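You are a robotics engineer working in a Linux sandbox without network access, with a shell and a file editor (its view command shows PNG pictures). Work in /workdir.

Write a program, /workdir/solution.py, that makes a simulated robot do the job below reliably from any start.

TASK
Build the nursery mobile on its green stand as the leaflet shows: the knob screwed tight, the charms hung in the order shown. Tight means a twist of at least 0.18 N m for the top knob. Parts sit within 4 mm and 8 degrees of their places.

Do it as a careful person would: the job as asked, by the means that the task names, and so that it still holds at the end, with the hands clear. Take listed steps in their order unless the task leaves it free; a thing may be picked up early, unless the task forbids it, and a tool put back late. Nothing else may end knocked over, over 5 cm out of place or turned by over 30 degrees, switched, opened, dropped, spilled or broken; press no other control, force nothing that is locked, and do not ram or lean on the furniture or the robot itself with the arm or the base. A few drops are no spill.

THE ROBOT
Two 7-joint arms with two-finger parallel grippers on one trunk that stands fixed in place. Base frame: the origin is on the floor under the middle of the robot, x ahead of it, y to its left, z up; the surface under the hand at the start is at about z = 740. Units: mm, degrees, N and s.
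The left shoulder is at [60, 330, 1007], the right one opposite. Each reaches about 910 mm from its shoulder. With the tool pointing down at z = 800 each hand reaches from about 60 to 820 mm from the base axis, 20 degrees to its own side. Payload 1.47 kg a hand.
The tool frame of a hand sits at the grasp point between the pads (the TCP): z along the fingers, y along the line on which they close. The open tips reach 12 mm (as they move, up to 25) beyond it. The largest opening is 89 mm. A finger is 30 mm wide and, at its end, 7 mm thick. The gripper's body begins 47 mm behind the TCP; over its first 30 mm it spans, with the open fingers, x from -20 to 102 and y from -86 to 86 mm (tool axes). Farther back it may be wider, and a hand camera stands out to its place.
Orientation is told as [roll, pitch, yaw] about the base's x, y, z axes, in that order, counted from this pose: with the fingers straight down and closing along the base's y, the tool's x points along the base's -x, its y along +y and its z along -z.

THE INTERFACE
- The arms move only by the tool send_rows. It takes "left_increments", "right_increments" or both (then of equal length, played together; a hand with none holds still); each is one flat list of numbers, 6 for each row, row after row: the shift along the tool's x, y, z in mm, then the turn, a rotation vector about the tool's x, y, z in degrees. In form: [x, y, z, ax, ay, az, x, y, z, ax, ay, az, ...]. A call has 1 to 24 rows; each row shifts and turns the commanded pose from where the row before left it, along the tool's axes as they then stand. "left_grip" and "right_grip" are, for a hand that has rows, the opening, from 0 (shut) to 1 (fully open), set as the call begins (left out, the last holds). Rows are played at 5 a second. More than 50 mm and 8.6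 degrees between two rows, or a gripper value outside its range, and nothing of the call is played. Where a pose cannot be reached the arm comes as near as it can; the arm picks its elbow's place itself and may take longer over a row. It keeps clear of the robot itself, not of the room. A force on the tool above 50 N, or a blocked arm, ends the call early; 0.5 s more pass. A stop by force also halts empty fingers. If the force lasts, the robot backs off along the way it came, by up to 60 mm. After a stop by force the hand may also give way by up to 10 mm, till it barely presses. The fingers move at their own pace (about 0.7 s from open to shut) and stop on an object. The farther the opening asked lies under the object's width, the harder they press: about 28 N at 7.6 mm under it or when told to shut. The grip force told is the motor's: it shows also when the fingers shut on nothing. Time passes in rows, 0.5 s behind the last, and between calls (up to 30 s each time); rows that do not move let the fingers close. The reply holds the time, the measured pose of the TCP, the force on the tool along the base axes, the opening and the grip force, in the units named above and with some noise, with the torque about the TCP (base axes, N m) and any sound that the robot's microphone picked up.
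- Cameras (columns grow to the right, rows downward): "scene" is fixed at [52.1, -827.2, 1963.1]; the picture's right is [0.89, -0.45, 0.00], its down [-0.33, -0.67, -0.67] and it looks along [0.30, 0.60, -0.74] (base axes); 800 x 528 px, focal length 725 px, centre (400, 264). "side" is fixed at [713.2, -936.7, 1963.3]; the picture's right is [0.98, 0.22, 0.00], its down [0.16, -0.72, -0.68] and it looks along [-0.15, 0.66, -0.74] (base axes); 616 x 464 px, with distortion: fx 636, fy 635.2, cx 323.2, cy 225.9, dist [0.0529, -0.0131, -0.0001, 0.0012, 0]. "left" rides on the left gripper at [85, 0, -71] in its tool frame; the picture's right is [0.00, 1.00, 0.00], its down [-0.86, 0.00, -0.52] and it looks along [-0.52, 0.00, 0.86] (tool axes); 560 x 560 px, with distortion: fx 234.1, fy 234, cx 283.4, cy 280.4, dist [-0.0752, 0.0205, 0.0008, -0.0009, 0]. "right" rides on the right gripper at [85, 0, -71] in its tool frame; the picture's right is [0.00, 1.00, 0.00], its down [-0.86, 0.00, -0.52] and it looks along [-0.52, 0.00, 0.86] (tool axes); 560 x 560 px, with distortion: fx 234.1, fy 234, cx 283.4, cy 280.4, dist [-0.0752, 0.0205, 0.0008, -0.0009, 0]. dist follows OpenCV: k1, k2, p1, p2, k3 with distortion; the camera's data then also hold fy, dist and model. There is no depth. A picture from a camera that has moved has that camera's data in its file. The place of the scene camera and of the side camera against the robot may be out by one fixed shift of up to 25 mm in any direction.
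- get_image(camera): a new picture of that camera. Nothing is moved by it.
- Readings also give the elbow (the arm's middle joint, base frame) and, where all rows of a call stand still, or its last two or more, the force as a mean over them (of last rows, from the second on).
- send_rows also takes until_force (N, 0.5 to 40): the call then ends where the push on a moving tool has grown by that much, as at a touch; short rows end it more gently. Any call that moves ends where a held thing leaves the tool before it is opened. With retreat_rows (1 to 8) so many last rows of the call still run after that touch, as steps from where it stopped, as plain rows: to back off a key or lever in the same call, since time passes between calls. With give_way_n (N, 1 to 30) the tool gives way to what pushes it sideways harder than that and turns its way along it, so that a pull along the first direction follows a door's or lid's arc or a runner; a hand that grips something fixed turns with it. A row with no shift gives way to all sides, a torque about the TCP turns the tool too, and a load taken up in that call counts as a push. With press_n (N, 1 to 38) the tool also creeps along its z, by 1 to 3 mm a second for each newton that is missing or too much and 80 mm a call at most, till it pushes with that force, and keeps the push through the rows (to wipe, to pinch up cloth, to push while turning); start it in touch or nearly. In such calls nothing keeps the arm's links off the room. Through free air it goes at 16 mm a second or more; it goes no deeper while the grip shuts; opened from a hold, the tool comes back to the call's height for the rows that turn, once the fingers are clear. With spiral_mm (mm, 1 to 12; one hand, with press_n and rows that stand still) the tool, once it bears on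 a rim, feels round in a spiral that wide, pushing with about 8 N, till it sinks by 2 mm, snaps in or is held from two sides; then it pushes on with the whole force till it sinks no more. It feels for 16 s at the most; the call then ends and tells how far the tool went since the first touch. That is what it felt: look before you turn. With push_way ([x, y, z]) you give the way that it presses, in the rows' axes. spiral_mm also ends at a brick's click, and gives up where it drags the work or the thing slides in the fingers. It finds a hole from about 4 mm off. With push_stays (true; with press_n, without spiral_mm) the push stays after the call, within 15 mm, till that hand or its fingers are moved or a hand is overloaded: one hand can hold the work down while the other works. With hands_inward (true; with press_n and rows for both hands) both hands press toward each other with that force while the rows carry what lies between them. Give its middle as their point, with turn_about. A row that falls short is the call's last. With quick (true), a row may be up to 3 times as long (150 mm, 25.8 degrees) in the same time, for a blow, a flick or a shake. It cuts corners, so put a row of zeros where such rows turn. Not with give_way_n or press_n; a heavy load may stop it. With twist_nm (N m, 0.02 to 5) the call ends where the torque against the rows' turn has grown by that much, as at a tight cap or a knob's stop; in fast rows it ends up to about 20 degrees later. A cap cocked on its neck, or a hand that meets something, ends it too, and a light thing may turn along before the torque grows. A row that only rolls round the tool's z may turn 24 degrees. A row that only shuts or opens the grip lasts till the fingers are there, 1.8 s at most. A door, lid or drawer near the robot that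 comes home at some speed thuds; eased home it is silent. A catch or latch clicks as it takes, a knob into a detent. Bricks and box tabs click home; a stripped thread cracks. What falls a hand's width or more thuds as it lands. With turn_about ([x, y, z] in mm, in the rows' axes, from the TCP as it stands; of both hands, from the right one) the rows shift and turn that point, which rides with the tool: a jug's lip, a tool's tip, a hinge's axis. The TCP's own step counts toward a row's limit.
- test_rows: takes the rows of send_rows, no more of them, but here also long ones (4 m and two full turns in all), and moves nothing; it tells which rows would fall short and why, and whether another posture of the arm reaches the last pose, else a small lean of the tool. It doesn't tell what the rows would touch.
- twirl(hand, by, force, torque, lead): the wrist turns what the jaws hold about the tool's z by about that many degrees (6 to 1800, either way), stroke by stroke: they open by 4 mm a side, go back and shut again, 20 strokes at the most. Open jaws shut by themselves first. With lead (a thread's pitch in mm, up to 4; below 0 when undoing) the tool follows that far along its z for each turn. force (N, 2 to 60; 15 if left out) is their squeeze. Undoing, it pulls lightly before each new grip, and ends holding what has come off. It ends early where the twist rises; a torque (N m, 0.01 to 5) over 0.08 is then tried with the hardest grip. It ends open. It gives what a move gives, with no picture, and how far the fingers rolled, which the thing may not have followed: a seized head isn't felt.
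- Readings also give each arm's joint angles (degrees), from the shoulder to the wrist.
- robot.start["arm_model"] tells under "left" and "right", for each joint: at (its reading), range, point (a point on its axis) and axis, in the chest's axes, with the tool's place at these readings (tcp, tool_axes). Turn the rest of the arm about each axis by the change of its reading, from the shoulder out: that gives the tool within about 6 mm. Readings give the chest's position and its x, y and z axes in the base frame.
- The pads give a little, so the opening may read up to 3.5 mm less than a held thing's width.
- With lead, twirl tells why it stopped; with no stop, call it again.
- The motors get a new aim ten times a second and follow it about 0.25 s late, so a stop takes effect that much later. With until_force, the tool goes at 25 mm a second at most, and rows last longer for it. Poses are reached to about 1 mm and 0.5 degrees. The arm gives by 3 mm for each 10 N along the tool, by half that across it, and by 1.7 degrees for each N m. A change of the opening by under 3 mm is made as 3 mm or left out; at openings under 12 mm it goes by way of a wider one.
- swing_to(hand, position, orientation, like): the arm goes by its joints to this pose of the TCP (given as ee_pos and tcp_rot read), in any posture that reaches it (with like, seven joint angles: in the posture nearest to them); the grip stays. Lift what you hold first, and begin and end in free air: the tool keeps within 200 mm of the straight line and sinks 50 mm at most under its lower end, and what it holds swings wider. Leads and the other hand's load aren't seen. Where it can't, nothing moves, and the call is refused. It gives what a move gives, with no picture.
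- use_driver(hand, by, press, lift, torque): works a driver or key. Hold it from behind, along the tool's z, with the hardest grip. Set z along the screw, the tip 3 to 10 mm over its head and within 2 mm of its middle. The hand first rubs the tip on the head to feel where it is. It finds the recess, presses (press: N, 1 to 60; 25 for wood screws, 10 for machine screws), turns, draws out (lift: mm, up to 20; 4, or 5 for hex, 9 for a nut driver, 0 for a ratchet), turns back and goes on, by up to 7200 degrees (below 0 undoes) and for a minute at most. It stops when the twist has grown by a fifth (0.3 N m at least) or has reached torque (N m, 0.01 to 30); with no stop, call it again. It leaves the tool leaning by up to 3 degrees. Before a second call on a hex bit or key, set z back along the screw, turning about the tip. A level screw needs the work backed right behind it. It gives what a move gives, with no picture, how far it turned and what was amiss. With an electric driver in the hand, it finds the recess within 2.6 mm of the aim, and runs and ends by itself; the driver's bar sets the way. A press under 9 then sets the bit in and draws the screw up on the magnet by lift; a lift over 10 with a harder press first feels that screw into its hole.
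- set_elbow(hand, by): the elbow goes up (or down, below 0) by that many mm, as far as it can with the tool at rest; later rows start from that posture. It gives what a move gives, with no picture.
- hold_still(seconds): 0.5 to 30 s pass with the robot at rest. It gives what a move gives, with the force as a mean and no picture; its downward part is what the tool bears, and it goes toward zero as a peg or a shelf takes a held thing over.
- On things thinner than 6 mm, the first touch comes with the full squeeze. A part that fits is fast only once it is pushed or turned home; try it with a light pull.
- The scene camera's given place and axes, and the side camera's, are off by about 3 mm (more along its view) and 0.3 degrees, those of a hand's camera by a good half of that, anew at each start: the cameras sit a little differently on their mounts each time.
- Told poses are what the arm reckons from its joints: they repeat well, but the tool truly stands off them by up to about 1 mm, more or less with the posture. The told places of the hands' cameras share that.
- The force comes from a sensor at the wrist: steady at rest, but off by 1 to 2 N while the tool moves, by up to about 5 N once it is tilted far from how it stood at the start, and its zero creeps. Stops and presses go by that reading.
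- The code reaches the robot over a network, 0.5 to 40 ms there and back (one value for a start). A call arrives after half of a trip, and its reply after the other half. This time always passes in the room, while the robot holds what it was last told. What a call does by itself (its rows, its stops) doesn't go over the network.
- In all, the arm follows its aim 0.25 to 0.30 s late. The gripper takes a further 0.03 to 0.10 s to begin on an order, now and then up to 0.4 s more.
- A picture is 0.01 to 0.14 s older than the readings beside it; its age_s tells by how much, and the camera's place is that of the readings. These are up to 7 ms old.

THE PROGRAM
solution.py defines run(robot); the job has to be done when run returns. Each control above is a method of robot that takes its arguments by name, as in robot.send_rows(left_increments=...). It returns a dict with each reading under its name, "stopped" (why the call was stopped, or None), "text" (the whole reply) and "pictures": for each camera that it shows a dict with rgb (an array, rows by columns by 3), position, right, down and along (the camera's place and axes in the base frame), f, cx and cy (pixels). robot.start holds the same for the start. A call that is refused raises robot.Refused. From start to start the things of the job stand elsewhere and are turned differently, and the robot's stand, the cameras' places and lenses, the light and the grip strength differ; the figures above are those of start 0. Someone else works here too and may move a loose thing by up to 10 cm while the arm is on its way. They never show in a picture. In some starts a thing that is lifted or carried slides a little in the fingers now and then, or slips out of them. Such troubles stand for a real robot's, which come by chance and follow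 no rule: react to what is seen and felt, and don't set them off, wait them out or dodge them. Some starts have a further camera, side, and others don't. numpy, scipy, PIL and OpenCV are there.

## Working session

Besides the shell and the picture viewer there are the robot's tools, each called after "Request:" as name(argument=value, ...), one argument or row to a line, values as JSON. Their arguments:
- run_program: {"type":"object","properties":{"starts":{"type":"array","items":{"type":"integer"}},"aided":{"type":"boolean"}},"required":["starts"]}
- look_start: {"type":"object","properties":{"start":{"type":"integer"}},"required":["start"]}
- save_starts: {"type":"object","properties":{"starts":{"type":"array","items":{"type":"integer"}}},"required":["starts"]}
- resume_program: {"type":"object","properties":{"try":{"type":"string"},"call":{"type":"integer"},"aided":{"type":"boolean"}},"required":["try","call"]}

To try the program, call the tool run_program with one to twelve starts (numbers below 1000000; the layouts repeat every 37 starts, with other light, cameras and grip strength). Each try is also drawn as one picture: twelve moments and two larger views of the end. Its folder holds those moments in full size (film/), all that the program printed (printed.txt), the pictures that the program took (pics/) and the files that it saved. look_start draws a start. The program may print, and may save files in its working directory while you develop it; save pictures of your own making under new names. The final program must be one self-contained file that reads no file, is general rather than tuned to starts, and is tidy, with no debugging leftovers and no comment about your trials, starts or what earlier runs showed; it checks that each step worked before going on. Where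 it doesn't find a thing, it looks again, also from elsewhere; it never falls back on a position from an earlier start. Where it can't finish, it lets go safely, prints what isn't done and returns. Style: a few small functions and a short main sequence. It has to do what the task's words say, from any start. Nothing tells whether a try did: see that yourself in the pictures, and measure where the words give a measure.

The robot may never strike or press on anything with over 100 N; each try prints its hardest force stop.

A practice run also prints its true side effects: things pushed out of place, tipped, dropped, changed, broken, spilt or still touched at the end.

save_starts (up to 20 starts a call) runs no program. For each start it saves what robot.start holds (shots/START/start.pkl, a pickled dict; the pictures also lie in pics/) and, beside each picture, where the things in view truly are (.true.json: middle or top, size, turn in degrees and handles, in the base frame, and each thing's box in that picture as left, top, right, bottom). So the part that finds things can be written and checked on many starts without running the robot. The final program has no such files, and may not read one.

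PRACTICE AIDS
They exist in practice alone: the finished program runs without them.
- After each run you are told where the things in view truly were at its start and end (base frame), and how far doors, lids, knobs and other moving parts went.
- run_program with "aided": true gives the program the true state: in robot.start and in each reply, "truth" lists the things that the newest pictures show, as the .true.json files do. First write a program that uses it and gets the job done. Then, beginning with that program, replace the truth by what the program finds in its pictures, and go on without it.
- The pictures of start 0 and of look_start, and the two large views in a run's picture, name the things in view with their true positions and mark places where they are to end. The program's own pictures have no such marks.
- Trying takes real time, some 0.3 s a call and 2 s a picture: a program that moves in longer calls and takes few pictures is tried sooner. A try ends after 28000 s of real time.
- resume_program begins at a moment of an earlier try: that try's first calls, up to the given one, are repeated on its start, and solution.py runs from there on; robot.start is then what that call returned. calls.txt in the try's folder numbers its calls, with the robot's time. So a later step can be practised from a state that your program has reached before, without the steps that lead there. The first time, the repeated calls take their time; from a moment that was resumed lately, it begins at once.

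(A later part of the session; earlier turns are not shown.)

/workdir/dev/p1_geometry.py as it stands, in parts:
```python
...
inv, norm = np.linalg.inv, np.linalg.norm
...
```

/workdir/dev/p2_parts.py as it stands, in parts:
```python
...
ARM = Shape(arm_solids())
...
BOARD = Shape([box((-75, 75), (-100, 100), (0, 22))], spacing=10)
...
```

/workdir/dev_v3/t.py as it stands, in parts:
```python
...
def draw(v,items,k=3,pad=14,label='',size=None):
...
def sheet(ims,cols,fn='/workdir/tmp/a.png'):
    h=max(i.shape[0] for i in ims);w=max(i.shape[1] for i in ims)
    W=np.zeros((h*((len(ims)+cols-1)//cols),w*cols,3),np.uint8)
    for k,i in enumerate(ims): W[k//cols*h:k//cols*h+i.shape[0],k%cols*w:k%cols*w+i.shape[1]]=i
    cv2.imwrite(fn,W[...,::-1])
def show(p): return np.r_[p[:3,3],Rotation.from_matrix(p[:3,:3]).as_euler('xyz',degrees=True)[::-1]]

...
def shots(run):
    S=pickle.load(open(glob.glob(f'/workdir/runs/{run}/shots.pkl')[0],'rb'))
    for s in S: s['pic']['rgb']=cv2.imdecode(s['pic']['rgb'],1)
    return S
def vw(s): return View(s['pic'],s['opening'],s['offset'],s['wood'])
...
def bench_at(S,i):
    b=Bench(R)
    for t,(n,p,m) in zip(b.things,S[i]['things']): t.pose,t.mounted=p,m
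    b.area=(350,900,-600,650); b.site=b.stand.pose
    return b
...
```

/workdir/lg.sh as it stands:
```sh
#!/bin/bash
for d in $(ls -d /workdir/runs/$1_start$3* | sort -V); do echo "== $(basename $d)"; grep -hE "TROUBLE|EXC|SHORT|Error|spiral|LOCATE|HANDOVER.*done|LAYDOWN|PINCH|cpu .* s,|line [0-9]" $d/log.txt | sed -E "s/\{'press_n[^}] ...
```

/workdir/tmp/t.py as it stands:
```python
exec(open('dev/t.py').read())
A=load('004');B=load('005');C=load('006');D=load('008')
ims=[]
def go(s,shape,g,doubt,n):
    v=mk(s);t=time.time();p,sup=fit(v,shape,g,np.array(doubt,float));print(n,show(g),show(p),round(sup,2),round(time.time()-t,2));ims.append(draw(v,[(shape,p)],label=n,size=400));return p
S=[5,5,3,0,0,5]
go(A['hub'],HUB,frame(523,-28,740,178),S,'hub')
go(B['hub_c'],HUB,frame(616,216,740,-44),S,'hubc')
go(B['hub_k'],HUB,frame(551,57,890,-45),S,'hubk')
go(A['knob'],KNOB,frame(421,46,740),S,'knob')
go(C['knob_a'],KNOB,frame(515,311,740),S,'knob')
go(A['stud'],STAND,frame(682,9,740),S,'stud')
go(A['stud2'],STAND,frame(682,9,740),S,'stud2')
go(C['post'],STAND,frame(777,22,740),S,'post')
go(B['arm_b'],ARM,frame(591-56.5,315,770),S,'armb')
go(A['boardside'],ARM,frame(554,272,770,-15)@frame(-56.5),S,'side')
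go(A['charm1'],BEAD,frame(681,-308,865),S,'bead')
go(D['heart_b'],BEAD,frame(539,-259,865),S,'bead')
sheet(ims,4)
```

Request:
run_program(
  starts=[69,74,75,76,77,78],
  aided=true,
)

```text
start 69: the program ran to its end; ended at 1706 s after 838 calls; force stops 0; side effects: none; picture: runs/025_start69/film.png
truly, at the start (base frame, mm): mobile stand middle [660.0, -36.0, 835.0], turned 113.0 degrees; mobile hub middle [507.0, 129.0, 751.0], turned -26.0 degrees; mobile arm middle [637.0, 300.0, 766.0], turned 10.0 degrees; mobile arm middle [646.0, 251.0, 766.0], turned 10.0 degrees; mobile arm middle [655.0, 202.0, 766.0], turned 10.0 degrees; mobile arm middle [664.0, 153.0, 766.0], turned 10.0 degrees; star charm middle [659.0, -346.0, 828.0], turned -109.0 degrees; cloud charm middle [702.0, -221.0, 832.0], turned -109.0 degrees; moon charm middle [637.0, -408.0, 827.0], turned -109.0 degrees; heart charm middle [680.0, -283.0, 827.0], turned -109.0 degrees; top knob middle [507.0, -67.0, 756.0], turned 142.0 degrees; end knob middle [510.0, -776.0, 761.0], turned 28.0 degrees; knob rest middle [510.0, -810.0, 747.0], turned -90.0 degrees; ribbon rod middle [625.0, -809.0, 766.0], turned 90.0 degrees
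truly, at the end (base frame, mm): mobile stand middle [551.0, -41.0, 835.0], turned 103.0 degrees; mobile hub middle [551.0, -41.0, 901.0], turned -91.0 degrees; mobile arm middle [552.0, 34.0, 908.0], turned 89.0 degrees; mobile arm middle [625.0, -42.0, 908.0], turned -1.0 degrees; mobile arm middle [476.0, -40.0, 908.0], turned 179.0 degrees; mobile arm middle [542.0, -115.0, 908.0], turned -99.0 degrees; star charm middle [659.0, -346.0, 828.0], turned -109.0 degrees; cloud charm middle [734.0, -16.0, 747.0], turned 120.0 degrees; moon charm middle [552.0, 78.0, 882.0], turned -90.0 degrees; heart charm middle [432.0, -40.0, 883.0], turned 89.0 degrees; top knob middle [551.0, -41.0, 935.0], turned -165.0 degrees
the knob has slipped out of the fingers
the knob is not where it should be
FIXTURE heart at [ 619. -251. 1091.]
FIXTURE cloud at [ 674. -157. 1082.]
the cloud has slipped out of the fingers
the fingers did not close on the cloud
the fingers did not close on the cloud
the fingers did not close on the cloud
the cloud has slipped out of the fingers
the left hand met something on its way
not done: the cloud is not in its place
not done: the star is not in its place

start 74: the program ran to its end; ended at 1122 s after 600 calls; force stops 0; side effects: none; picture: runs/025_start74/film.png
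truly, at the start (base frame, mm): mobile stand middle [483.0, 0.0, 835.0], turned 163.0 degrees; mobile hub middle [653.0, 83.0, 751.0], turned 61.0 degrees; mobile arm middle [509.0, 441.0, 766.0], turned -12.0 degrees; mobile arm middle [499.0, 392.0, 766.0], turned -12.0 degrees; mobile arm middle [489.0, 343.0, 766.0], turned -12.0 degrees; mobile arm middle [479.0, 294.0, 766.0], turned -12.0 degrees; star charm middle [627.0, -281.0, 828.0], turned -121.0 degrees; cloud charm middle [696.0, -169.0, 832.0], turned -121.0 degrees; moon charm middle [593.0, -337.0, 827.0], turned -121.0 degrees; heart charm middle [662.0, -225.0, 827.0], turned -121.0 degrees; top knob middle [654.0, 258.0, 756.0], turned 136.0 degrees; parts board middle [495.0, 367.0, 755.0], turned -102.0 degrees; charm stand middle [636.0, -248.0, 804.0], turned 149.0 degrees
truly, at the end (base frame, mm): mobile stand middle [481.0, -2.0, 835.0], turned 160.0 degrees; mobile hub middle [481.0, -2.0, 901.0], turned 7.0 degrees; mobile arm middle [472.0, 73.0, 908.0], turned 97.0 degrees; mobile arm middle [555.0, 7.0, 908.0], turned 7.0 degrees; mobile arm middle [407.0, -11.0, 908.0], turned -173.0 degrees; mobile arm middle [489.0, -76.0, 908.0], turned -83.0 degrees; star charm middle [494.0, -120.0, 883.0], turned 97.0 degrees; cloud charm middle [601.0, 14.0, 887.0], turned -83.0 degrees; moon charm middle [468.0, 119.0, 882.0], turned -83.0 degrees; heart charm middle [363.0, -17.0, 882.0], turned 97.0 degrees; top knob middle [481.0, -2.0, 935.0], turned 149.0 degrees; parts board middle [495.0, 367.0, 755.0], turned -102.0 degrees
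the thread of the knob has not caught
FIXTURE heart at [ 629. -205.  941.]
FIXTURE star at [ 532. -212. 1089.]

start 75: the program ran to its end; ended at 1316 s after 736 calls; force stops 0; side effects: pressed on hall east with the arm or base; picture: runs/025_start75/film.png
truly, at the start (base frame, mm): mobile stand middle [697.0, 13.0, 835.0], turned 97.0 degrees; mobile hub middle [485.0, 7.0, 751.0], turned -52.0 degrees; mobile arm middle [592.0, 301.0, 766.0], turned -4.0 degrees; mobile arm middle [589.0, 251.0, 766.0], turned -4.0 degrees; mobile arm middle [586.0, 201.0, 766.0], turned -4.0 degrees; mobile arm middle [582.0, 151.0, 766.0], turned -4.0 degrees; star charm middle [526.0, -296.0, 828.0], turned -64.0 degrees; cloud charm middle [469.0, -177.0, 832.0], turned -64.0 degrees; moon charm middle [554.0, -355.0, 827.0], turned -64.0 degrees; heart charm middle [497.0, -237.0, 827.0], turned -64.0 degrees; top knob middle [426.0, 240.0, 756.0], turned 24.0 degrees; parts board middle [589.0, 226.0, 755.0], turned -94.0 degrees; charm stand middle [503.0, -271.0, 804.0], turned -154.0 degrees; nursery mobile leaflet middle [920.0, 353.0, 873.0], turned -87.0 degrees
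truly, at the end (base frame, mm): mobile stand middle [616.0, 20.0, 835.0], turned 97.0 degrees; mobile hub middle [617.0, 21.0, 901.0], turned -72.0 degrees; mobile arm middle [594.0, 92.0, 908.0], turned 108.0 degrees; mobile arm middle [688.0, 44.0, 908.0], turned 18.0 degrees; mobile arm middle [546.0, -2.0, 908.0], turned -162.0 degrees; mobile arm middle [640.0, -50.0, 908.0], turned -72.0 degrees; star charm middle [654.0, -93.0, 883.0], turned -72.0 degrees; cloud charm middle [731.0, 58.0, 887.0], turned 109.0 degrees; moon charm middle [581.0, 136.0, 882.0], turned -73.0 degrees; heart charm middle [502.0, -16.0, 883.0], turned -77.0 degrees; top knob middle [616.0, 20.0, 935.0], turned 79.0 degrees; charm stand middle [503.0, -271.0, 804.0], turned -155.0 degrees
the knob is not where it should be
FIXTURE moon at [ 526.  -92. 1092.]
the fingers did not close on the moon
FIXTURE cloud at [ 427. -196.  905.]
the left hand met something on its way
the right hand met something on its way
the right hand met something on its way
the left hand met something on its way

start 76: the program ran to its end; ended at 1396 s after 759 calls; force stops 0; side effects: none; picture: runs/025_start76/film.png
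truly, at the start (base frame, mm): mobile stand middle [731.0, -43.0, 835.0], turned 87.0 degrees; mobile hub middle [533.0, 97.0, 751.0], turned -97.0 degrees; mobile arm middle [462.0, 378.0, 766.0], turned 18.0 degrees; mobile arm middle [477.0, 331.0, 766.0], turned 18.0 degrees; mobile arm middle [493.0, 284.0, 766.0], turned 18.0 degrees; mobile arm middle [509.0, 236.0, 766.0], turned 18.0 degrees; star charm middle [550.0, -309.0, 828.0], turned -64.0 degrees; cloud charm middle [491.0, -191.0, 832.0], turned -64.0 degrees; moon charm middle [579.0, -368.0, 827.0], turned -64.0 degrees; heart charm middle [520.0, -250.0, 827.0], turned -64.0 degrees; top knob middle [451.0, 531.0, 756.0], turned 55.0 degrees; parts board middle [487.0, 308.0, 755.0], turned -72.0 degrees; charm stand middle [526.0, -284.0, 804.0], turned -154.0 degrees
truly, at the end (base frame, mm): mobile stand middle [441.0, 21.0, 835.0], turned 86.0 degrees; mobile hub middle [441.0, 20.0, 901.0], turned -175.0 degrees; mobile arm middle [434.0, 95.0, 908.0], turned 95.0 degrees; mobile arm middle [515.0, 28.0, 908.0], turned 6.0 degrees; mobile arm middle [367.0, 12.0, 908.0], turned -173.0 degrees; mobile arm middle [448.0, -54.0, 908.0], turned -84.0 degrees; star charm middle [519.0, -320.0, 807.0], turned -64.0 degrees; cloud charm middle [561.0, 34.0, 887.0], turned -84.0 degrees; moon charm middle [430.0, 142.0, 882.0], turned -85.0 degrees; heart charm middle [322.0, 7.0, 882.0], turned 97.0 degrees; top knob middle [441.0, 21.0, 935.0], turned 51.0 degrees; parts board middle [487.0, 308.0, 755.0], turned -72.0 degrees; charm stand middle [524.0, -281.0, 804.0], turned -154.0 degrees
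FIXTURE heart at [ 466.  -41. 1089.]
FIXTURE star at [ 517. -326.  905.]
the fingers did not close on the star
the fingers did not close on the star
the fingers did not close on the star
the fingers did not close on the star
the fingers did not close on the star
the fingers did not close on the star
not done: the star is not in its place

start 77: the program ran to its end; ended at 632 s after 341 calls; force stops 0; side effects: none; picture: runs/025_start77/film.png
truly, at the start (base frame, mm): mobile stand middle [682.0, 9.0, 835.0], turned 64.0 degrees; mobile hub middle [523.0, -28.0, 751.0], turned 178.0 degrees; mobile arm middle [591.0, 418.0, 766.0], turned -15.0 degrees; mobile arm middle [579.0, 369.0, 766.0], turned -15.0 degrees; mobile arm middle [566.0, 321.0, 766.0], turned -15.0 degrees; mobile arm middle [554.0, 272.0, 766.0], turned -15.0 degrees; star charm middle [648.0, -365.0, 828.0], turned -120.0 degrees; cloud charm middle [714.0, -250.0, 832.0], turned -120.0 degrees; moon charm middle [616.0, -422.0, 827.0], turned -120.0 degrees; heart charm middle [681.0, -308.0, 827.0], turned -120.0 degrees; top knob middle [421.0, 46.0, 756.0], turned 135.0 degrees; charm stand middle [656.0, -331.0, 804.0], turned 150.0 degrees; parts board middle [574.0, 345.0, 755.0], turned -105.0 degrees
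truly, at the end (base frame, mm): mobile stand middle [500.0, -162.0, 835.0], turned 66.0 degrees; mobile hub middle [500.0, -162.0, 901.0], turned 178.0 degrees; mobile arm middle [568.0, 340.0, 761.0], turned -94.0 degrees; mobile arm middle [575.0, -164.0, 906.0], turned -2.0 degrees; mobile arm middle [426.0, -160.0, 906.0], turned 178.0 degrees; mobile arm middle [498.0, -237.0, 906.0], turned -92.0 degrees; star charm middle [648.0, -365.0, 828.0], turned -120.0 degrees; cloud charm middle [714.0, -250.0, 832.0], turned -120.0 degrees; moon charm middle [616.0, -422.0, 827.0], turned -120.0 degrees; heart charm middle [681.0, -308.0, 827.0], turned -120.0 degrees; top knob middle [421.0, 46.0, 756.0], turned 135.0 degrees; parts board middle [574.0, 345.0, 755.0], turned -105.0 degrees
the arm has slipped out of the fingers
no hand can get at the arm
no hand can get at the arm
no hand can get at the arm
no hand can get at the arm
no hand can get at the arm
no hand can get at the arm
not done: the arm is not in its place
not done: the knob is not in its place
not done: the heart is not in its place
not done: the moon is not in its place
not done: the cloud is not in its place
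not done: the star is not in its place
not done: the knob is not tight

start 78: the program ran to its end; ended at 1454 s after 779 calls; force stops 0; side effects: none; picture: runs/025_start78/film.png
truly, at the start (base frame, mm): mobile stand middle [771.0, -148.0, 835.0], turned 59.0 degrees; mobile hub middle [599.0, -93.0, 751.0], turned -59.0 degrees; mobile arm middle [631.0, 396.0, 766.0], turned 8.0 degrees; mobile arm middle [638.0, 347.0, 766.0], turned 8.0 degrees; mobile arm middle [645.0, 297.0, 766.0], turned 8.0 degrees; mobile arm middle [652.0, 248.0, 766.0], turned 8.0 degrees; star charm middle [508.0, -329.0, 828.0], turned -95.0 degrees; cloud charm middle [520.0, -197.0, 832.0], turned -95.0 degrees; moon charm middle [503.0, -394.0, 827.0], turned -95.0 degrees; heart charm middle [514.0, -263.0, 827.0], turned -95.0 degrees; top knob middle [490.0, 323.0, 756.0], turned 77.0 degrees; parts board middle [643.0, 322.0, 755.0], turned -82.0 degrees; charm stand middle [501.0, -295.0, 804.0], turned 175.0 degrees
truly, at the end (base frame, mm): mobile stand middle [611.0, 42.0, 835.0], turned 57.0 degrees; mobile hub middle [611.0, 42.0, 901.0], turned -74.0 degrees; mobile arm middle [590.0, 113.0, 908.0], turned 107.0 degrees; mobile arm middle [683.0, 62.0, 908.0], turned 16.0 degrees; mobile arm middle [539.0, 21.0, 908.0], turned -164.0 degrees; mobile arm middle [632.0, -30.0, 908.0], turned -74.0 degrees; star charm middle [630.0, -225.0, 795.0], turned 44.0 degrees; cloud charm middle [726.0, 74.0, 887.0], turned -74.0 degrees; moon charm middle [577.0, 157.0, 882.0], turned -72.0 degrees; heart charm middle [495.0, 8.0, 882.0], turned 106.0 degrees; top knob middle [611.0, 42.0, 935.0], turned 114.0 degrees; charm stand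 middle [505.0, -296.0, 804.0], turned 174.0 degrees; parts board middle [643.0, 322.0, 755.0], turned -82.0 degrees
FIXTURE heart at [ 476. -260.  906.]
FIXTURE moon at [ 461. -392.  961.]
FIXTURE cloud at [ 474. -193. 1043.]
the cloud is not where it should be
FIXTURE star at [ 514. -322. 1088.]
the left hand met something on its way
the left hand met something on its way
the left hand met something on its way
the left hand met something on its way
the left hand met something on its way
the left hand met something on its way
not done: the star is not in its place
```

```bash
cd /workdir && ./lg.sh 025 16 | grep -v "HANDOVER\|SHORT"
```

```text
== 025_start69
c38 LAYDOWN knob [ 480. -275. 740. -45. 0. 0.]
c40 TROUBLE #9 ('the knob has slipped out of the fingers',) ['lay_down', 'travel', 'move', 'send'] 
c63 LOCATE #19 knob [ 463.8 -246.9 765.1 -146. 53.4 154. ]
c63 plan knob [ 463.8 -246.9 765.1 -146. 53.4 154. ] right PINCH lean 0 twist 53 cpu 1.5
c76 LAYDOWN knob [ 551.3 -265.3 765.1 79.5 53.4 154. ]
c93 LOCATE #24 knob [ 543.9 -269.5 764.9 92.1 54.2 154.4]
c288 plan knob [ 543.9 -269.5 764.9 92.1 54.2 154.4] right PINCH lean 0 twist -64 cpu 0.4
c311 TROUBLE #61 ('the knob is not where it should be',) ['fetch', 'fetch', 'hand_over', 'sight'] 
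c329 LAYDOWN knob [ 524.3 -316.2 764.9 92.6 54.2 154.4]
c343 LOCATE #71 knob [ 510.9 -310.5 764.9 -67.8 -56.3 -160.1]
c343 plan knob [ 510.9 -310.5 764.9 -67.8 -56.3 -160.1] right PINCH lean 0 twist -47 cpu 0.3
c426 TROUBLE #82 ('FIXTURE heart at [ 619. -251. 1091.]',) ['hang_charms', 'hang_charm', 'fetch'] 
c450 LOCATE #92 heart [ 688.3 -192.4 760.3 -163.5 -87.4 16.5]
c450 plan heart [ 688.3 -192.4 760.3 -163.5 -87.4 16.5] right PINCH lean 55 twist 37 cpu 2.9
== 025_start74
c227 TROUBLE #42 ('the thread of the knob has not caught',) ['start_knob'] 
c294 TROUBLE #56 ('FIXTURE heart at [ 629. -205. 941.]',) ['hang_charms', 'hang_charm', 'fetch'] 
c319 LOCATE #66 heart [703. -93.1 753.8 148.1 -0.4 113.7]
c319 plan heart [703. -93.1 753.8 148.1 -0.4 113.7] right PINCH lean 20 twist -62 cpu 3.3
c331 LAYDOWN heart [ 441. -201.5 753.8 -121.3 -0.4 113.7]
c349 LOCATE #71 heart [ 449.9 -174.3 748. -78.3 -85.7 59.6]
c349 plan heart [ 449.9 -174.3 748. -78.3 -85.7 59.6] left PINCH lean 40 twist 51 cpu 4.5
c493 TROUBLE #89 ('FIXTURE star at [ 532. -212. 1089.]',) ['hang_charms', 'hang_charm', 'fetch'] 
c517 LOCATE #99 star [ 566.5 -399.4 748.6 54.4 73.1 100. ]
c517 plan star [ 566.5 -399.4 748.6 54.4 73.1 100. ] right PINCH lean 40 twist -61 cpu 3.8
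c600 cpu 106 s, 112 pictures
== 025_start75
c218 TROUBLE #43 ('the knob is not where it should be',) ['fetch', 'take', 'pick', 'sight'] 
c246 LOCATE #53 knob [454.8 145.9 740. -0.8 0. 0. ]
c350 TROUBLE #67 ('FIXTURE moon at [ 526. -92. 1092.]',) ['hang_charms', 'hang_charm', 'fetch'] 
c374 LOCATE #77 moon [472.1 47.6 747.9 -42.1 -87.9 -34.3]
c374 plan moon [472.1 47.6 747.9 -42.1 -87.9 -34.3] left PINCH lean 40 twist -63 cpu 7.4
c390 TROUBLE #78 ('the fingers did not close on the moon',) ['fetch', 'take', 'pick', 'close_on'] 
c419 LOCATE #88 moon [472.4 47.7 747.9 -57.7 -87.7 -18.7]
c419 plan moon [472.4 47.7 747.9 -57.7 -87.7 -18.7] left PINCH lean 40 twist -63 cpu 6.7
c508 TROUBLE #98 ('FIXTURE cloud at [ 427. -196. 905.]',) ['hang_charms', 'hang_charm', 'fetch'] 
c535 LOCATE #108 cloud [ 535.1 -273.1 760.2 25.9 84.7 65.4]
c535 plan cloud [ 535.1 -273.1 760.2 25.9 84.7 65.4] left PINCH lean 55 twist 75 cpu 6.9
c556 LAYDOWN cloud [455.8 295. 749.3 -18.6 84.7 65.4]
c558 TROUBLE #109 ('the left hand met something on its way',) ['fetch', 'fetch', 'lay_down', 'travel'] 
c584 TROUBLE #111 ('the left arm refuses: it found no way there; nothing moved',) ['survey', 'travel', 'swing', 'call'] 
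c608 LAYDOWN cloud [455.8 295. 749.3 -18.6 84.7 65.4]
== 025_start76
c288 TROUBLE #51 ('FIXTURE heart at [ 466. -41. 1089.]',) ['hang_charms', 'hang_charm', 'fetch'] 
c313 LOCATE #61 heart [ 459.6 85. 771.9 4.4 -1. -105.8]
c322 LOCATE #65 moon [ 579. -369.2 865.4 28.1 0. 0. ]
c322 plan heart [ 459.6 85. 771.9 4.4 -1. -105.8] left PINCH lean 33 twist 104 cpu 7.5
c341 LAYDOWN heart [ 748.9 38.6 751.9 139.8 -1. -105.8]
c355 LOCATE #68 heart [759.5 33.2 749.5 69.9 -86.6 7.3]
c355 plan heart [759.5 33.2 749.5 69.9 -86.6 7.3] right PINCH lean 55 twist 83 cpu 1.9
c519 TROUBLE #87 ('FIXTURE star at [ 517. -326. 905.]',) ['hang_charms', 'hang_charm', 'fetch'] 
c548 LOCATE #97 star [ 520.6 -323.5 843.8 25.5 0. 0. ]
c560 TROUBLE #98 ('the fingers did not close on the star',) ['fetch', 'take', 'pick', 'close_on'] 
c587 LOCATE #108 star [ 520.8 -323.5 842.6 25.4 0. 0. ]
c600 TROUBLE #109 ('the fingers did not close on the star',) ['fetch', 'take', 'pick', 'close_on'] 
c628 LOCATE #119 star [ 520.4 -323. 843.5 -154.4 0. 0. ]
c636 TROUBLE #120 ('the fingers did not close on the star',) ['fetch', 'take', 'pick', 'close_on'] 
c664 LOCATE #130 star [ 520.1 -322.5 843.2 25.5 0. 0. ]
== 025_start77
c193 TROUBLE #37 ('the arm has slipped out of the fingers',) ['look_at', 'travel', 'move', 'send'] 
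c216 LOCATE #47 arm [ 573.8 396.9 756.1 -94.6 -1.3 -180. ]
c216 TROUBLE #47 ('no hand can get at the arm',) ['fetch', 'fetch', 'take', 'plan_pick'] 
c243 LOCATE #57 arm [ 572.9 397. 756.5 -94.3 -0.5 -180. ]
c243 TROUBLE #57 ('no hand can get at the arm',) ['fetch', 'fetch', 'take', 'plan_pick'] 
c267 LOCATE #67 arm [573.2 397. 757.7 -94.5 -1.2 180. ]
c267 TROUBLE #67 ('no hand can get at the arm',) ['fetch', 'fetch', 'take', 'plan_pick'] 
c290 LOCATE #77 arm [ 573.5 397.2 756.4 -94.6 -0.6 -180. ]
c290 TROUBLE #77 ('no hand can get at the arm',) ['fetch', 'fetch', 'take', 'plan_pick'] 
c313 LOCATE #87 arm [ 573.7 397. 757.2 -94.4 -1.1 -180. ]
c313 TROUBLE #87 ('no hand can get at the arm',) ['fetch', 'fetch', 'take', 'plan_pick'] 
c339 LOCATE #97 arm [573.8 396.8 755.9 -94.7 -1.4 180. ]
c339 TROUBLE #97 ('no hand can get at the arm',) ['fetch', 'fetch', 'take', 'plan_pick'] 
c341 cpu 148 s, 98 pictures
== 025_start78
c300 TROUBLE #51 ('FIXTURE heart at [ 476. -260. 906.]',) ['hang_charms', 'hang_charm', 'fetch'] 
c325 LOCATE #61 heart [ 470.5 -382.2 763.4 175.5 0.1 -104.1]
c325 plan heart [ 470.5 -382.2 763.4 175.5 0.1 -104.1] right PINCH lean 20 twist -8 cpu 7.3
c335 LAYDOWN heart [ 510.8 187.9 751.5 -140.3 0.1 -104.1]
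c353 LOCATE #66 heart [ 510.1 187.3 751.4 -139.8 -1.5 -103.8]
c353 plan heart [ 510.1 187.3 751.4 -139.8 -1.5 -103.8] left PINCH lean 15 twist 138 cpu 4.2
c424 TROUBLE #78 ('FIXTURE moon at [ 461. -392. 961.]',) ['hang_charms', 'hang_charm', 'fetch'] 
c449 LOCATE #88 moon [ 439.6 -241.2 748.8 -5. 66.2 -99.8]
c449 plan moon [ 439.6 -241.2 748.8 -5. 66.2 -99.8] right PINCH lean 20 twist -114 cpu 14.7
c515 TROUBLE #96 ('FIXTURE cloud at [ 474. -193. 1043.]',) ['hang_charms', 'hang_charm', 'fetch'] 
c539 LOCATE #106 cloud [ 484.6 -193.7 836.9 173.4 0. 0. ]
c539 plan cloud [ 484.6 -193.7 836.9 173.4 0. 0. ] left PINCH lean 40 twist 33 cpu 6.3
c555 LAYDOWN cloud [ 505.1 249.9 824. -141.9 -0. 0. ]
c572 LOCATE #111 cloud [500.4 247.8 824. -75.6 0. 0. ]
```

```bash
cd /workdir && cat > tmp/m17.py <<'E'
exec(open('/workdir/dev/t.py').read())
S=shots('025_start77'); b=bench_at(S,48); part=[a for a in b.arms if not a.mounted][0]
print(show(part.pose), 'in board', show(inv(b.board.pose)@part.pose))
ims=[draw(vw(S[i]),[(ARM,part.pose),(BOARD,b.board.pose)],pad=15,size=420,label=str(i)) for i in range(44,48)]
sheet(ims,2)
E
python3 tmp/m17.py
```

```text
[ 573.83  396.91  756.07  -94.63   -1.27 -180.  ] in board [-12.99  49.82  16.07 -79.9   -1.27 180.  ]
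```

View /workdir/tmp/a.png

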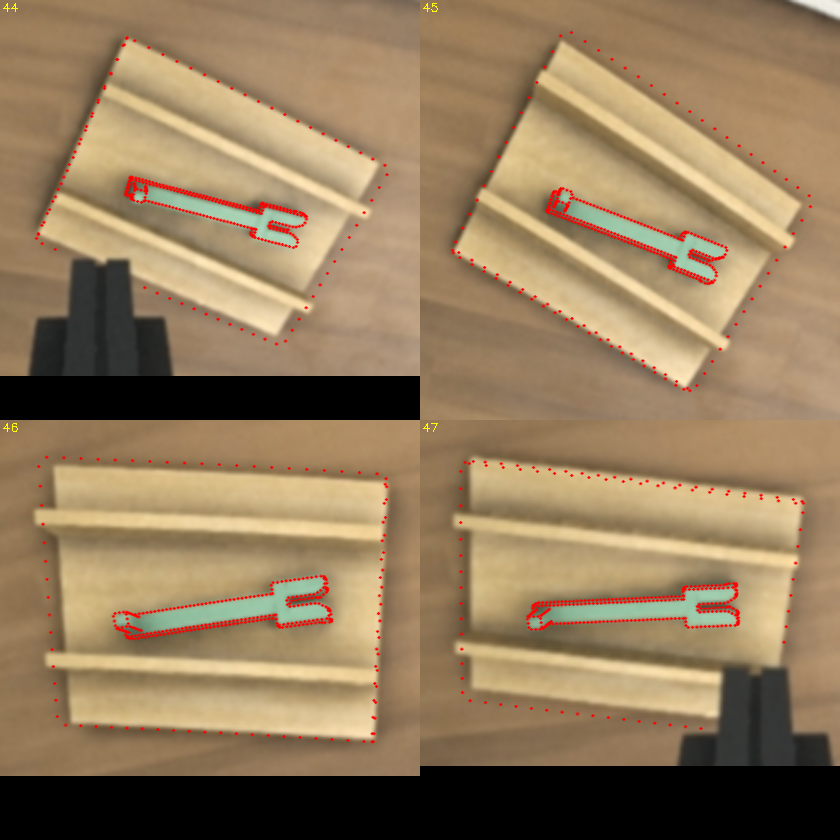

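```bash
cd /workdir; wc -l dev/p*.py; cat dev/p1_geometry.py dev/p2_parts.py
```

```text
  208 dev/p1_geometry.py
  105 dev/p2_parts.py
  214 dev/p3_vision.py
  169 dev/p4_hands.py
  307 dev/p5_bench.py
  194 dev/p6_plan.py
  411 dev/p7_steps.py
 1608 total
"""Builds the nursery mobile: hub on the post, four arms, top knob, four charms.

Things are found with the hand cameras: a colour template gives a first guess and the edges of a
3-D model refine it. Poses are 4 x 4 matrices in the base frame; units are mm, degrees and N.
"""
from collections import Counter, namedtuple
from contextlib import suppress
from functools import lru_cache
from itertools import product
from operator import itemgetter

import cv2
import numpy as np
from scipy.spatial import ConvexHull
from scipy.spatial.transform import Rotation

TABLE = 740.0
inv, norm = np.linalg.inv, np.linalg.norm


class Trouble(Exception):
    """A step did not work out."""


# ---------------------------------------------------------------- poses

def frame(x=0.0, y=0.0, z=0.0, yaw=0.0, pitch=0.0, roll=0.0):
    angles = np.radians([yaw, pitch, roll])
    (cy, cp, cr), (sy, sp, sr) = np.cos(angles), np.sin(angles)
    return np.array([[cy * cp, cy * sp * sr - sy * cr, cy * sp * cr + sy * sr, x],
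                     [sy * cp, sy * sp * sr + cy * cr, sy * sp * cr - cy * sr, y],
                     [-sp, cp * sr, cp * cr, z], [0, 0, 0, 1]])


def tool(x, y, z, heading=0.0, lean=0.0):
    """Tool pose with the camera's side towards heading and the fingers leaning that way."""
    return frame(x, y, z, heading, -lean, 180)


def aimed(point, direction):
    """A pose at a point with its z along a direction."""
    return frame(*point, bearing(direction), np.degrees(np.arctan2(norm(direction[:2]), direction[2])))


def apply(pose, points):
    return np.asarray(points, float) @ pose[:3, :3].T + pose[:3, 3]


def raised(pose, by):
    return frame(z=by) @ pose


def at_height(pose, z):
    return raised(pose, z - pose[2, 3])


def yaw_of(pose):
    """Heading of a frame, read from its y axis so that a pitch leaves it unchanged."""
    return np.degrees(np.arctan2(-pose[0, 1], pose[1, 1]))


def level(pose):
    return frame(*pose[:3, 3], yaw_of(pose))


def squared(pose):
    """The pose of a square bar with its roll rounded to the side that it lies on."""
    roll = bearing(pose[2, 2:0:-1])
    return pose @ frame(roll=-wrap(roll, 90))


def bearing(vector):
    return np.degrees(np.arctan2(vector[1], vector[0]))


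def wrap(angle, period=360.0):
    return (angle + period / 2) % period - period / 2


def distance(a, b):
    return norm(a[:3, 3] - b[:3, 3])


def turn_between(a, b):
    """The turn from pose a to pose b as a rotation vector in a's axes."""
    return Rotation.from_matrix(a[:3, :3].T @ b[:3, :3]).as_rotvec(degrees=True)


def tilt_of(pose):
    return np.degrees(np.arccos(np.clip(pose[2, 2], -1, 1)))


def nudged(pose, change, axes):
    """The pose shifted and turned about its own origin by six numbers given in these axes."""
    new = pose.copy()
    new[:3, :3] = Rotation.from_rotvec(axes @ change[3:], degrees=True).as_matrix() @ pose[:3, :3]
    new[:3, 3] += axes @ change[:3]
    return new


# ---------------------------------------------------------------- shapes

def box(xs, ys, zs):
    """All points with these coordinates: a box's corners, or a grid."""
    return np.stack(np.meshgrid(xs, ys, zs, indexing='ij'), -1).reshape(-1, 3).astype(float)


def circle(radius, x=0.0, y=0.0, count=20):
    a = np.arange(count) * 2 * np.pi / count
    return np.c_[x + radius * np.cos(a), y + radius * np.sin(a)]


def lathe(*profile):
    """Convex solid of revolution about z from (radius, height) pairs."""
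    count = int(np.clip(2.5 * max(r for r, _ in profile), 16, 48))
    return np.vstack([np.c_[circle(r, count=count), np.full(count, z)] for r, z in profile])


def hull_edges(solid, spacing):
    """Rows of point, tangent and the two face normals, sampled along a solid's edges."""
    hull = ConvexHull(solid)
    normals = hull.equations[:, :3]
    rows = []
    for i, neighbours in enumerate(hull.neighbors):
        for k, j in enumerate(neighbours):
            if j > i and normals[i] @ normals[j] < 0.99999:
                a, b = solid[np.delete(hull.simplices[i], k)]
                count = max(1, round(norm(b - a) / spacing))
                rows += [np.r_[a + (b - a) * (s + 0.5) / count, (b - a) / norm(b - a), normals[i], normals[j]]
                         for s in range(count)]
    return np.array(rows).reshape(-1, 4, 3)


class Shape:
    """A union of convex solids, with flat marks on it, sampled along its edges and inside."""

    def __init__(self, solids, marks=(), spacing=2.5):
        self.solids = list(solids)
        self.planes = [np.unique(ConvexHull(s).equations.round(5), axis=0) for s in self.solids]
        edges = [self.exposed(hull_edges(s, spacing), k) for k, s in enumerate(self.solids)]
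        self.edges = np.vstack(edges + [hull_edges(m, spacing) for m in marks])
        self.skin = self.edges[::1 + len(self.edges) // 400, 0]
        corners = np.vstack(self.solids)
        grid = box(*np.linspace(corners.min(0), corners.max(0), 24).T)
        self.core = grid[self.gaps(grid) < -1.5][::3]

    def exposed(self, edges, own):
        """Drops the seams, where one of an edge's faces lies against another solid."""
        point, _, a, b = edges.transpose(1, 0, 2)
        buried = np.zeros(len(edges), bool)
        for k, planes in enumerate(self.planes):
            for probe in (point + 0.3 * a - 0.2 * b, point + 0.3 * b - 0.2 * a):
                buried |= (k != own) & (probe @ planes[:, :3].T + planes[:, 3] < 0).all(1)
        return edges[~buried]

    def gaps(self, points):
        """About how far each point lies outside the shape."""
        return np.min([(points @ planes[:, :3].T + planes[:, 3]).max(1) for planes in self.planes], axis=0)

    def hides(self, points, eye, margin):
        """Which points are hidden from the eye by the solids, grown by margin."""
        hidden = np.zeros(len(points), bool)
        for planes in self.planes:
            start = points @ planes[:, :3].T + planes[:, 3] - margin
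            rate = (eye - points) @ planes[:, :3].T
            crossing = -start / np.where(abs(rate) < 1e-9, 1e-9, rate)
            enters = np.where(rate < 0, crossing, 0).max(1).clip(0)
            leaves = np.where(rate >= 0, crossing, 1).min(1).clip(None, 1)
            hidden |= enters < leaves
        return hidden

    def outline(self, eye):
        """Points and tangents of the creases and contours that the eye sees."""
        point, tangent, a, b = self.edges.transpose(1, 0, 2)
        front_a, front_b = (((eye - point) * n).sum(1) > 0 for n in (a, b))
        keep = (front_a != front_b) | (front_a & ((a * b).sum(1) < 0.8))
        point, tangent = point[keep], tangent[keep]
        keep = ~self.hides(point, eye, -0.25)
        return point[keep], tangent[keep]


def covered(points, eye, covers):
    """Which points are hidden from the eye by any of the (shape, pose) pairs."""
    hidden = np.zeros(len(points), bool)
    for shape, pose in covers:
        back = inv(pose)
        hidden[~hidden] = shape.hides(apply(back, points[~hidden]), apply(back, eye), 1.0)
    return hidden


def bottom(shape, pose):
    return apply(pose, shape.skin)[:, 2].min()


def laid(shape, turn, spot):
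    """The pose of a shape, so turned, that lies on the table with its middle over a spot."""
    return frame(*(spot[:2] - apply(turn, shape.core.mean(0))[:2]), TABLE - bottom(shape, turn)) @ turn


def gap(shape, pose, others):
    """The least room between a placed shape and other (shape, pose) pairs."""
    least = np.inf
    for other, place in others:
        relative = inv(place) @ pose
        least = min(least, other.gaps(apply(relative, shape.skin)).min(),
                    shape.gaps(apply(inv(relative), other.skin)).min())
    return least


# ---------------------------------------------------------------- the kit and the gripper

def hole(x, y, half):
    return box((x - half, x + half), (y - half, y + half), (21.95, 22.05))


def arm_solids():
    solids = [box((-7, 88), (-6, 6), (0, 8)), box((88, 96), (-12, 12), (0, 8)), box((-4, 4), (-4, 4), (-17, 0))]
    for s in (-1, 1):
        lip = [(114, 2.5 * s), (114, 12 * s), (120, 12 * s), (120, 6 * s)]
        solids += [box((96, 114), (2.5 * s, 12 * s), (0, 8)),
                   np.array([(x, y, z) for x, y in lip for z in (0, 11)], float)]
    return solids


def star_pieces():
    outer, inner = circle(29, count=10)[:, ::-1], circle(14.5, count=10)[:, ::-1]
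    return [np.array([(0, 0), inner[k - 1], outer[k], inner[k + 1]]) + (0, -67) for k in range(0, 10, 2)]


def moon_pieces():
    t = np.linspace(-1, 1, 11)
    outer = 25 * np.c_[np.cos(2.12 * t), np.sin(2.12 * t)] + (-6, -69)
    inner = 21.5 * np.c_[np.cos(1.46 * t), np.sin(1.46 * t)] + (-21.5, -69)
    return [np.r_[outer[k:k + 2], inner[k:k + 2]] for k in range(10)]


def charm_shape(pieces):
    """Bead, stem and the 8 mm plate, whose convex pieces are given as (y, z) outlines."""
    plate = [np.array([(x, y, z) for x in (-4, 4) for y, z in piece]) for piece in pieces]
    return Shape([*BEAD.solids, lathe((1.5, -46), (1.5, 0)), *plate])


def tip_reach(opening):
    """How far the fingertips stand beyond the TCP; the fingers swing on 55 mm links."""
    return np.sqrt(55 ** 2 - (opening / 2 - 8.5) ** 2) - 30


def pads_at(corner, width, lean):
    """The tool's pose with the fingers closed to a width and the pads' lowest corner at a level frame."""
    edge = np.copysign(15, lean)
    return corner @ tool(lean / 5 - edge, 0, 0, 0, lean) @ frame(edge, 0, -tip_reach(width))


@lru_cache(maxsize=None)
def fingers_only(opening):
    tip, half = tip_reach(opening), opening / 2
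    return Shape([box((-16, 16), (s * half, s * (half + 7)), (tip - 36, tip)) for s in (-1, 1)]
                 + [box((-14, 14), (s * (half + 2), s * (half + 24)), (-47, tip - 30)) for s in (-1, 1)], spacing=8)


@lru_cache(maxsize=None)
def gripper(opening):
    """Fingers, their links, body, plug, wrist, and the camera on its strut, in the tool frame."""
    tip, half = tip_reach(opening), opening / 2
    link = (half + 2, -47), (half + 22, tip - 38), (57 + 0.7 * half, tip - 62 - 0.3 * half), (50, -90)
    return Shape([*fingers_only(opening).solids,
                  *(np.array([(x, s * y, z) for x in (-8, 8) for y, z in link]) for s in (-1, 1)),
                  np.r_[box((-21, 21), (-53, 53), [-47]), box((-38, 38), (-54, 54), [-150])],
                  box((-58, -30), (-18, 18), (-120, -80)), lathe((48, -250), (44, -150)),
                  np.r_[box([35], (-7, 7), (-132, -116)), box([88], (-7, 7), (-98, -82))],
                  apply(CAMERA, box((-17, 17), (-16, 16), (-28, 0)))], spacing=8)


def open_finger_edges():
    """The edges of the open fingers that stand out against the table, as thin wires."""
    edges = [((-12, 44.45, 10.2), (12, 44.45, 10.2)), ((-14, 44.45, -20), (-14, 44.45, 8)),
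             ((16, 51.45, -3), (16, 51.45, 10)), ((16, 47, 11.3), (16, 50.5, 11.3))]
    speck = box(*[(-0.02, 0.02)] * 3)
    return Shape(np.r_[speck + a, speck + b] * (1, s, 1) for a, b in edges for s in (-1, 1))


STAND = Shape([lathe((75, 0), (75, 20), (74.3, 22), (73, 23.3), (71, 24)), lathe((8, 24), (8, 137)),
               lathe((8, 137), (13, 145), (13, 150)), lathe((5, 150), (5, 170), (4, 171)),
               lathe((4, 171), (4, 187.5), (3, 189))])
POST = Shape(STAND.solids[2:], spacing=1.5)
HUB = Shape([box((-28, 28), (-28, 28), (0, 22))], [hole(0, 0, 5.3)] + [hole(x, y, 4.3) for x, y in circle(18, count=4)])
ARM = Shape(arm_solids())
KNOB = Shape([lathe((25, 0), (25, 7)), lathe((14, 7), (14, 25), (8, 31))])
BEAD = Shape([lathe((6, 0), (7, 0.3), (7.7, 1), (8, 2), (8, 16), (7.7, 17), (7, 17.7), (6, 18))])
CHARMS = {'heart': charm_shape([np.r_[circle(14, y, -60), [(0, -93)]] for y in (-12, 12)]),
          'moon': charm_shape(moon_pieces()),
          'cloud': charm_shape([circle(16, 0, -61), circle(13, -17, -70),
                                np.r_[circle(12, 18, -72), circle(12, -16, -72)]]),
          'star': charm_shape(star_pieces())}
SLOTS = (99, 33, -33, -99)                     # where the charms hang along their rack
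BEAD_ROW = Shape(BEAD.solids[0] + (0, y, 0) for y in SLOTS)
LEAFLET = Shape([np.r_[box((0, 20), (-210, 210), [0]), box([20], (-210, 210), [40])],
                 np.r_[box((20, 134), (-210, 210), [0]), box([20], (-210, 210), [40]), box([134], (-210, 210), [265])]],
                spacing=10)
RACK = Shape([box((-54, 36), (-135, 135), (-125, -113)), box((15, 31), (-124, 124), (-10, 0)),
              *(box((15, 31), (108 * s, 124 * s), (-113, -10)) for s in (-1, 1)),
              *(box((-17, 15), (y - 12, y + 12), (-8, 0)) for y in SLOTS)], spacing=8)
BOARD = Shape([box((-75, 75), (-100, 100), (0, 22))], spacing=10)
WALL = Shape([box((0, 1200), (0, 100), (0, 800))], spacing=100)

CAMERA = frame(85, 0, -71) @ frame(pitch=-31.13) @ frame(yaw=90)    # the hand camera in the tool frame
SOCKET, HOOK = frame(18, 0, 22), frame(102, 0, 8)    # an arm on the hub, a charm on an arm
HUB_SEAT, KNOB_START, KNOB_SEAT = frame(z=150), frame(z=188), frame(z=180)    # on the stand

# Colours as the logarithms of red and blue over green, counted from those of the table's wood.
COLOURS = {'wood': [(0, 0), (-0.06, -0.1)], 'green': [(-0.33, 0.17), (-0.42, 0.09)], 'white': [(-0.18, 0.24)],
           'heart': [(0.24, 0.46)], 'moon': [(0.16, -0.36)], 'cloud': [(-0.59, 0.6)], 'star': [(-0.07, -0.55)]}
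```

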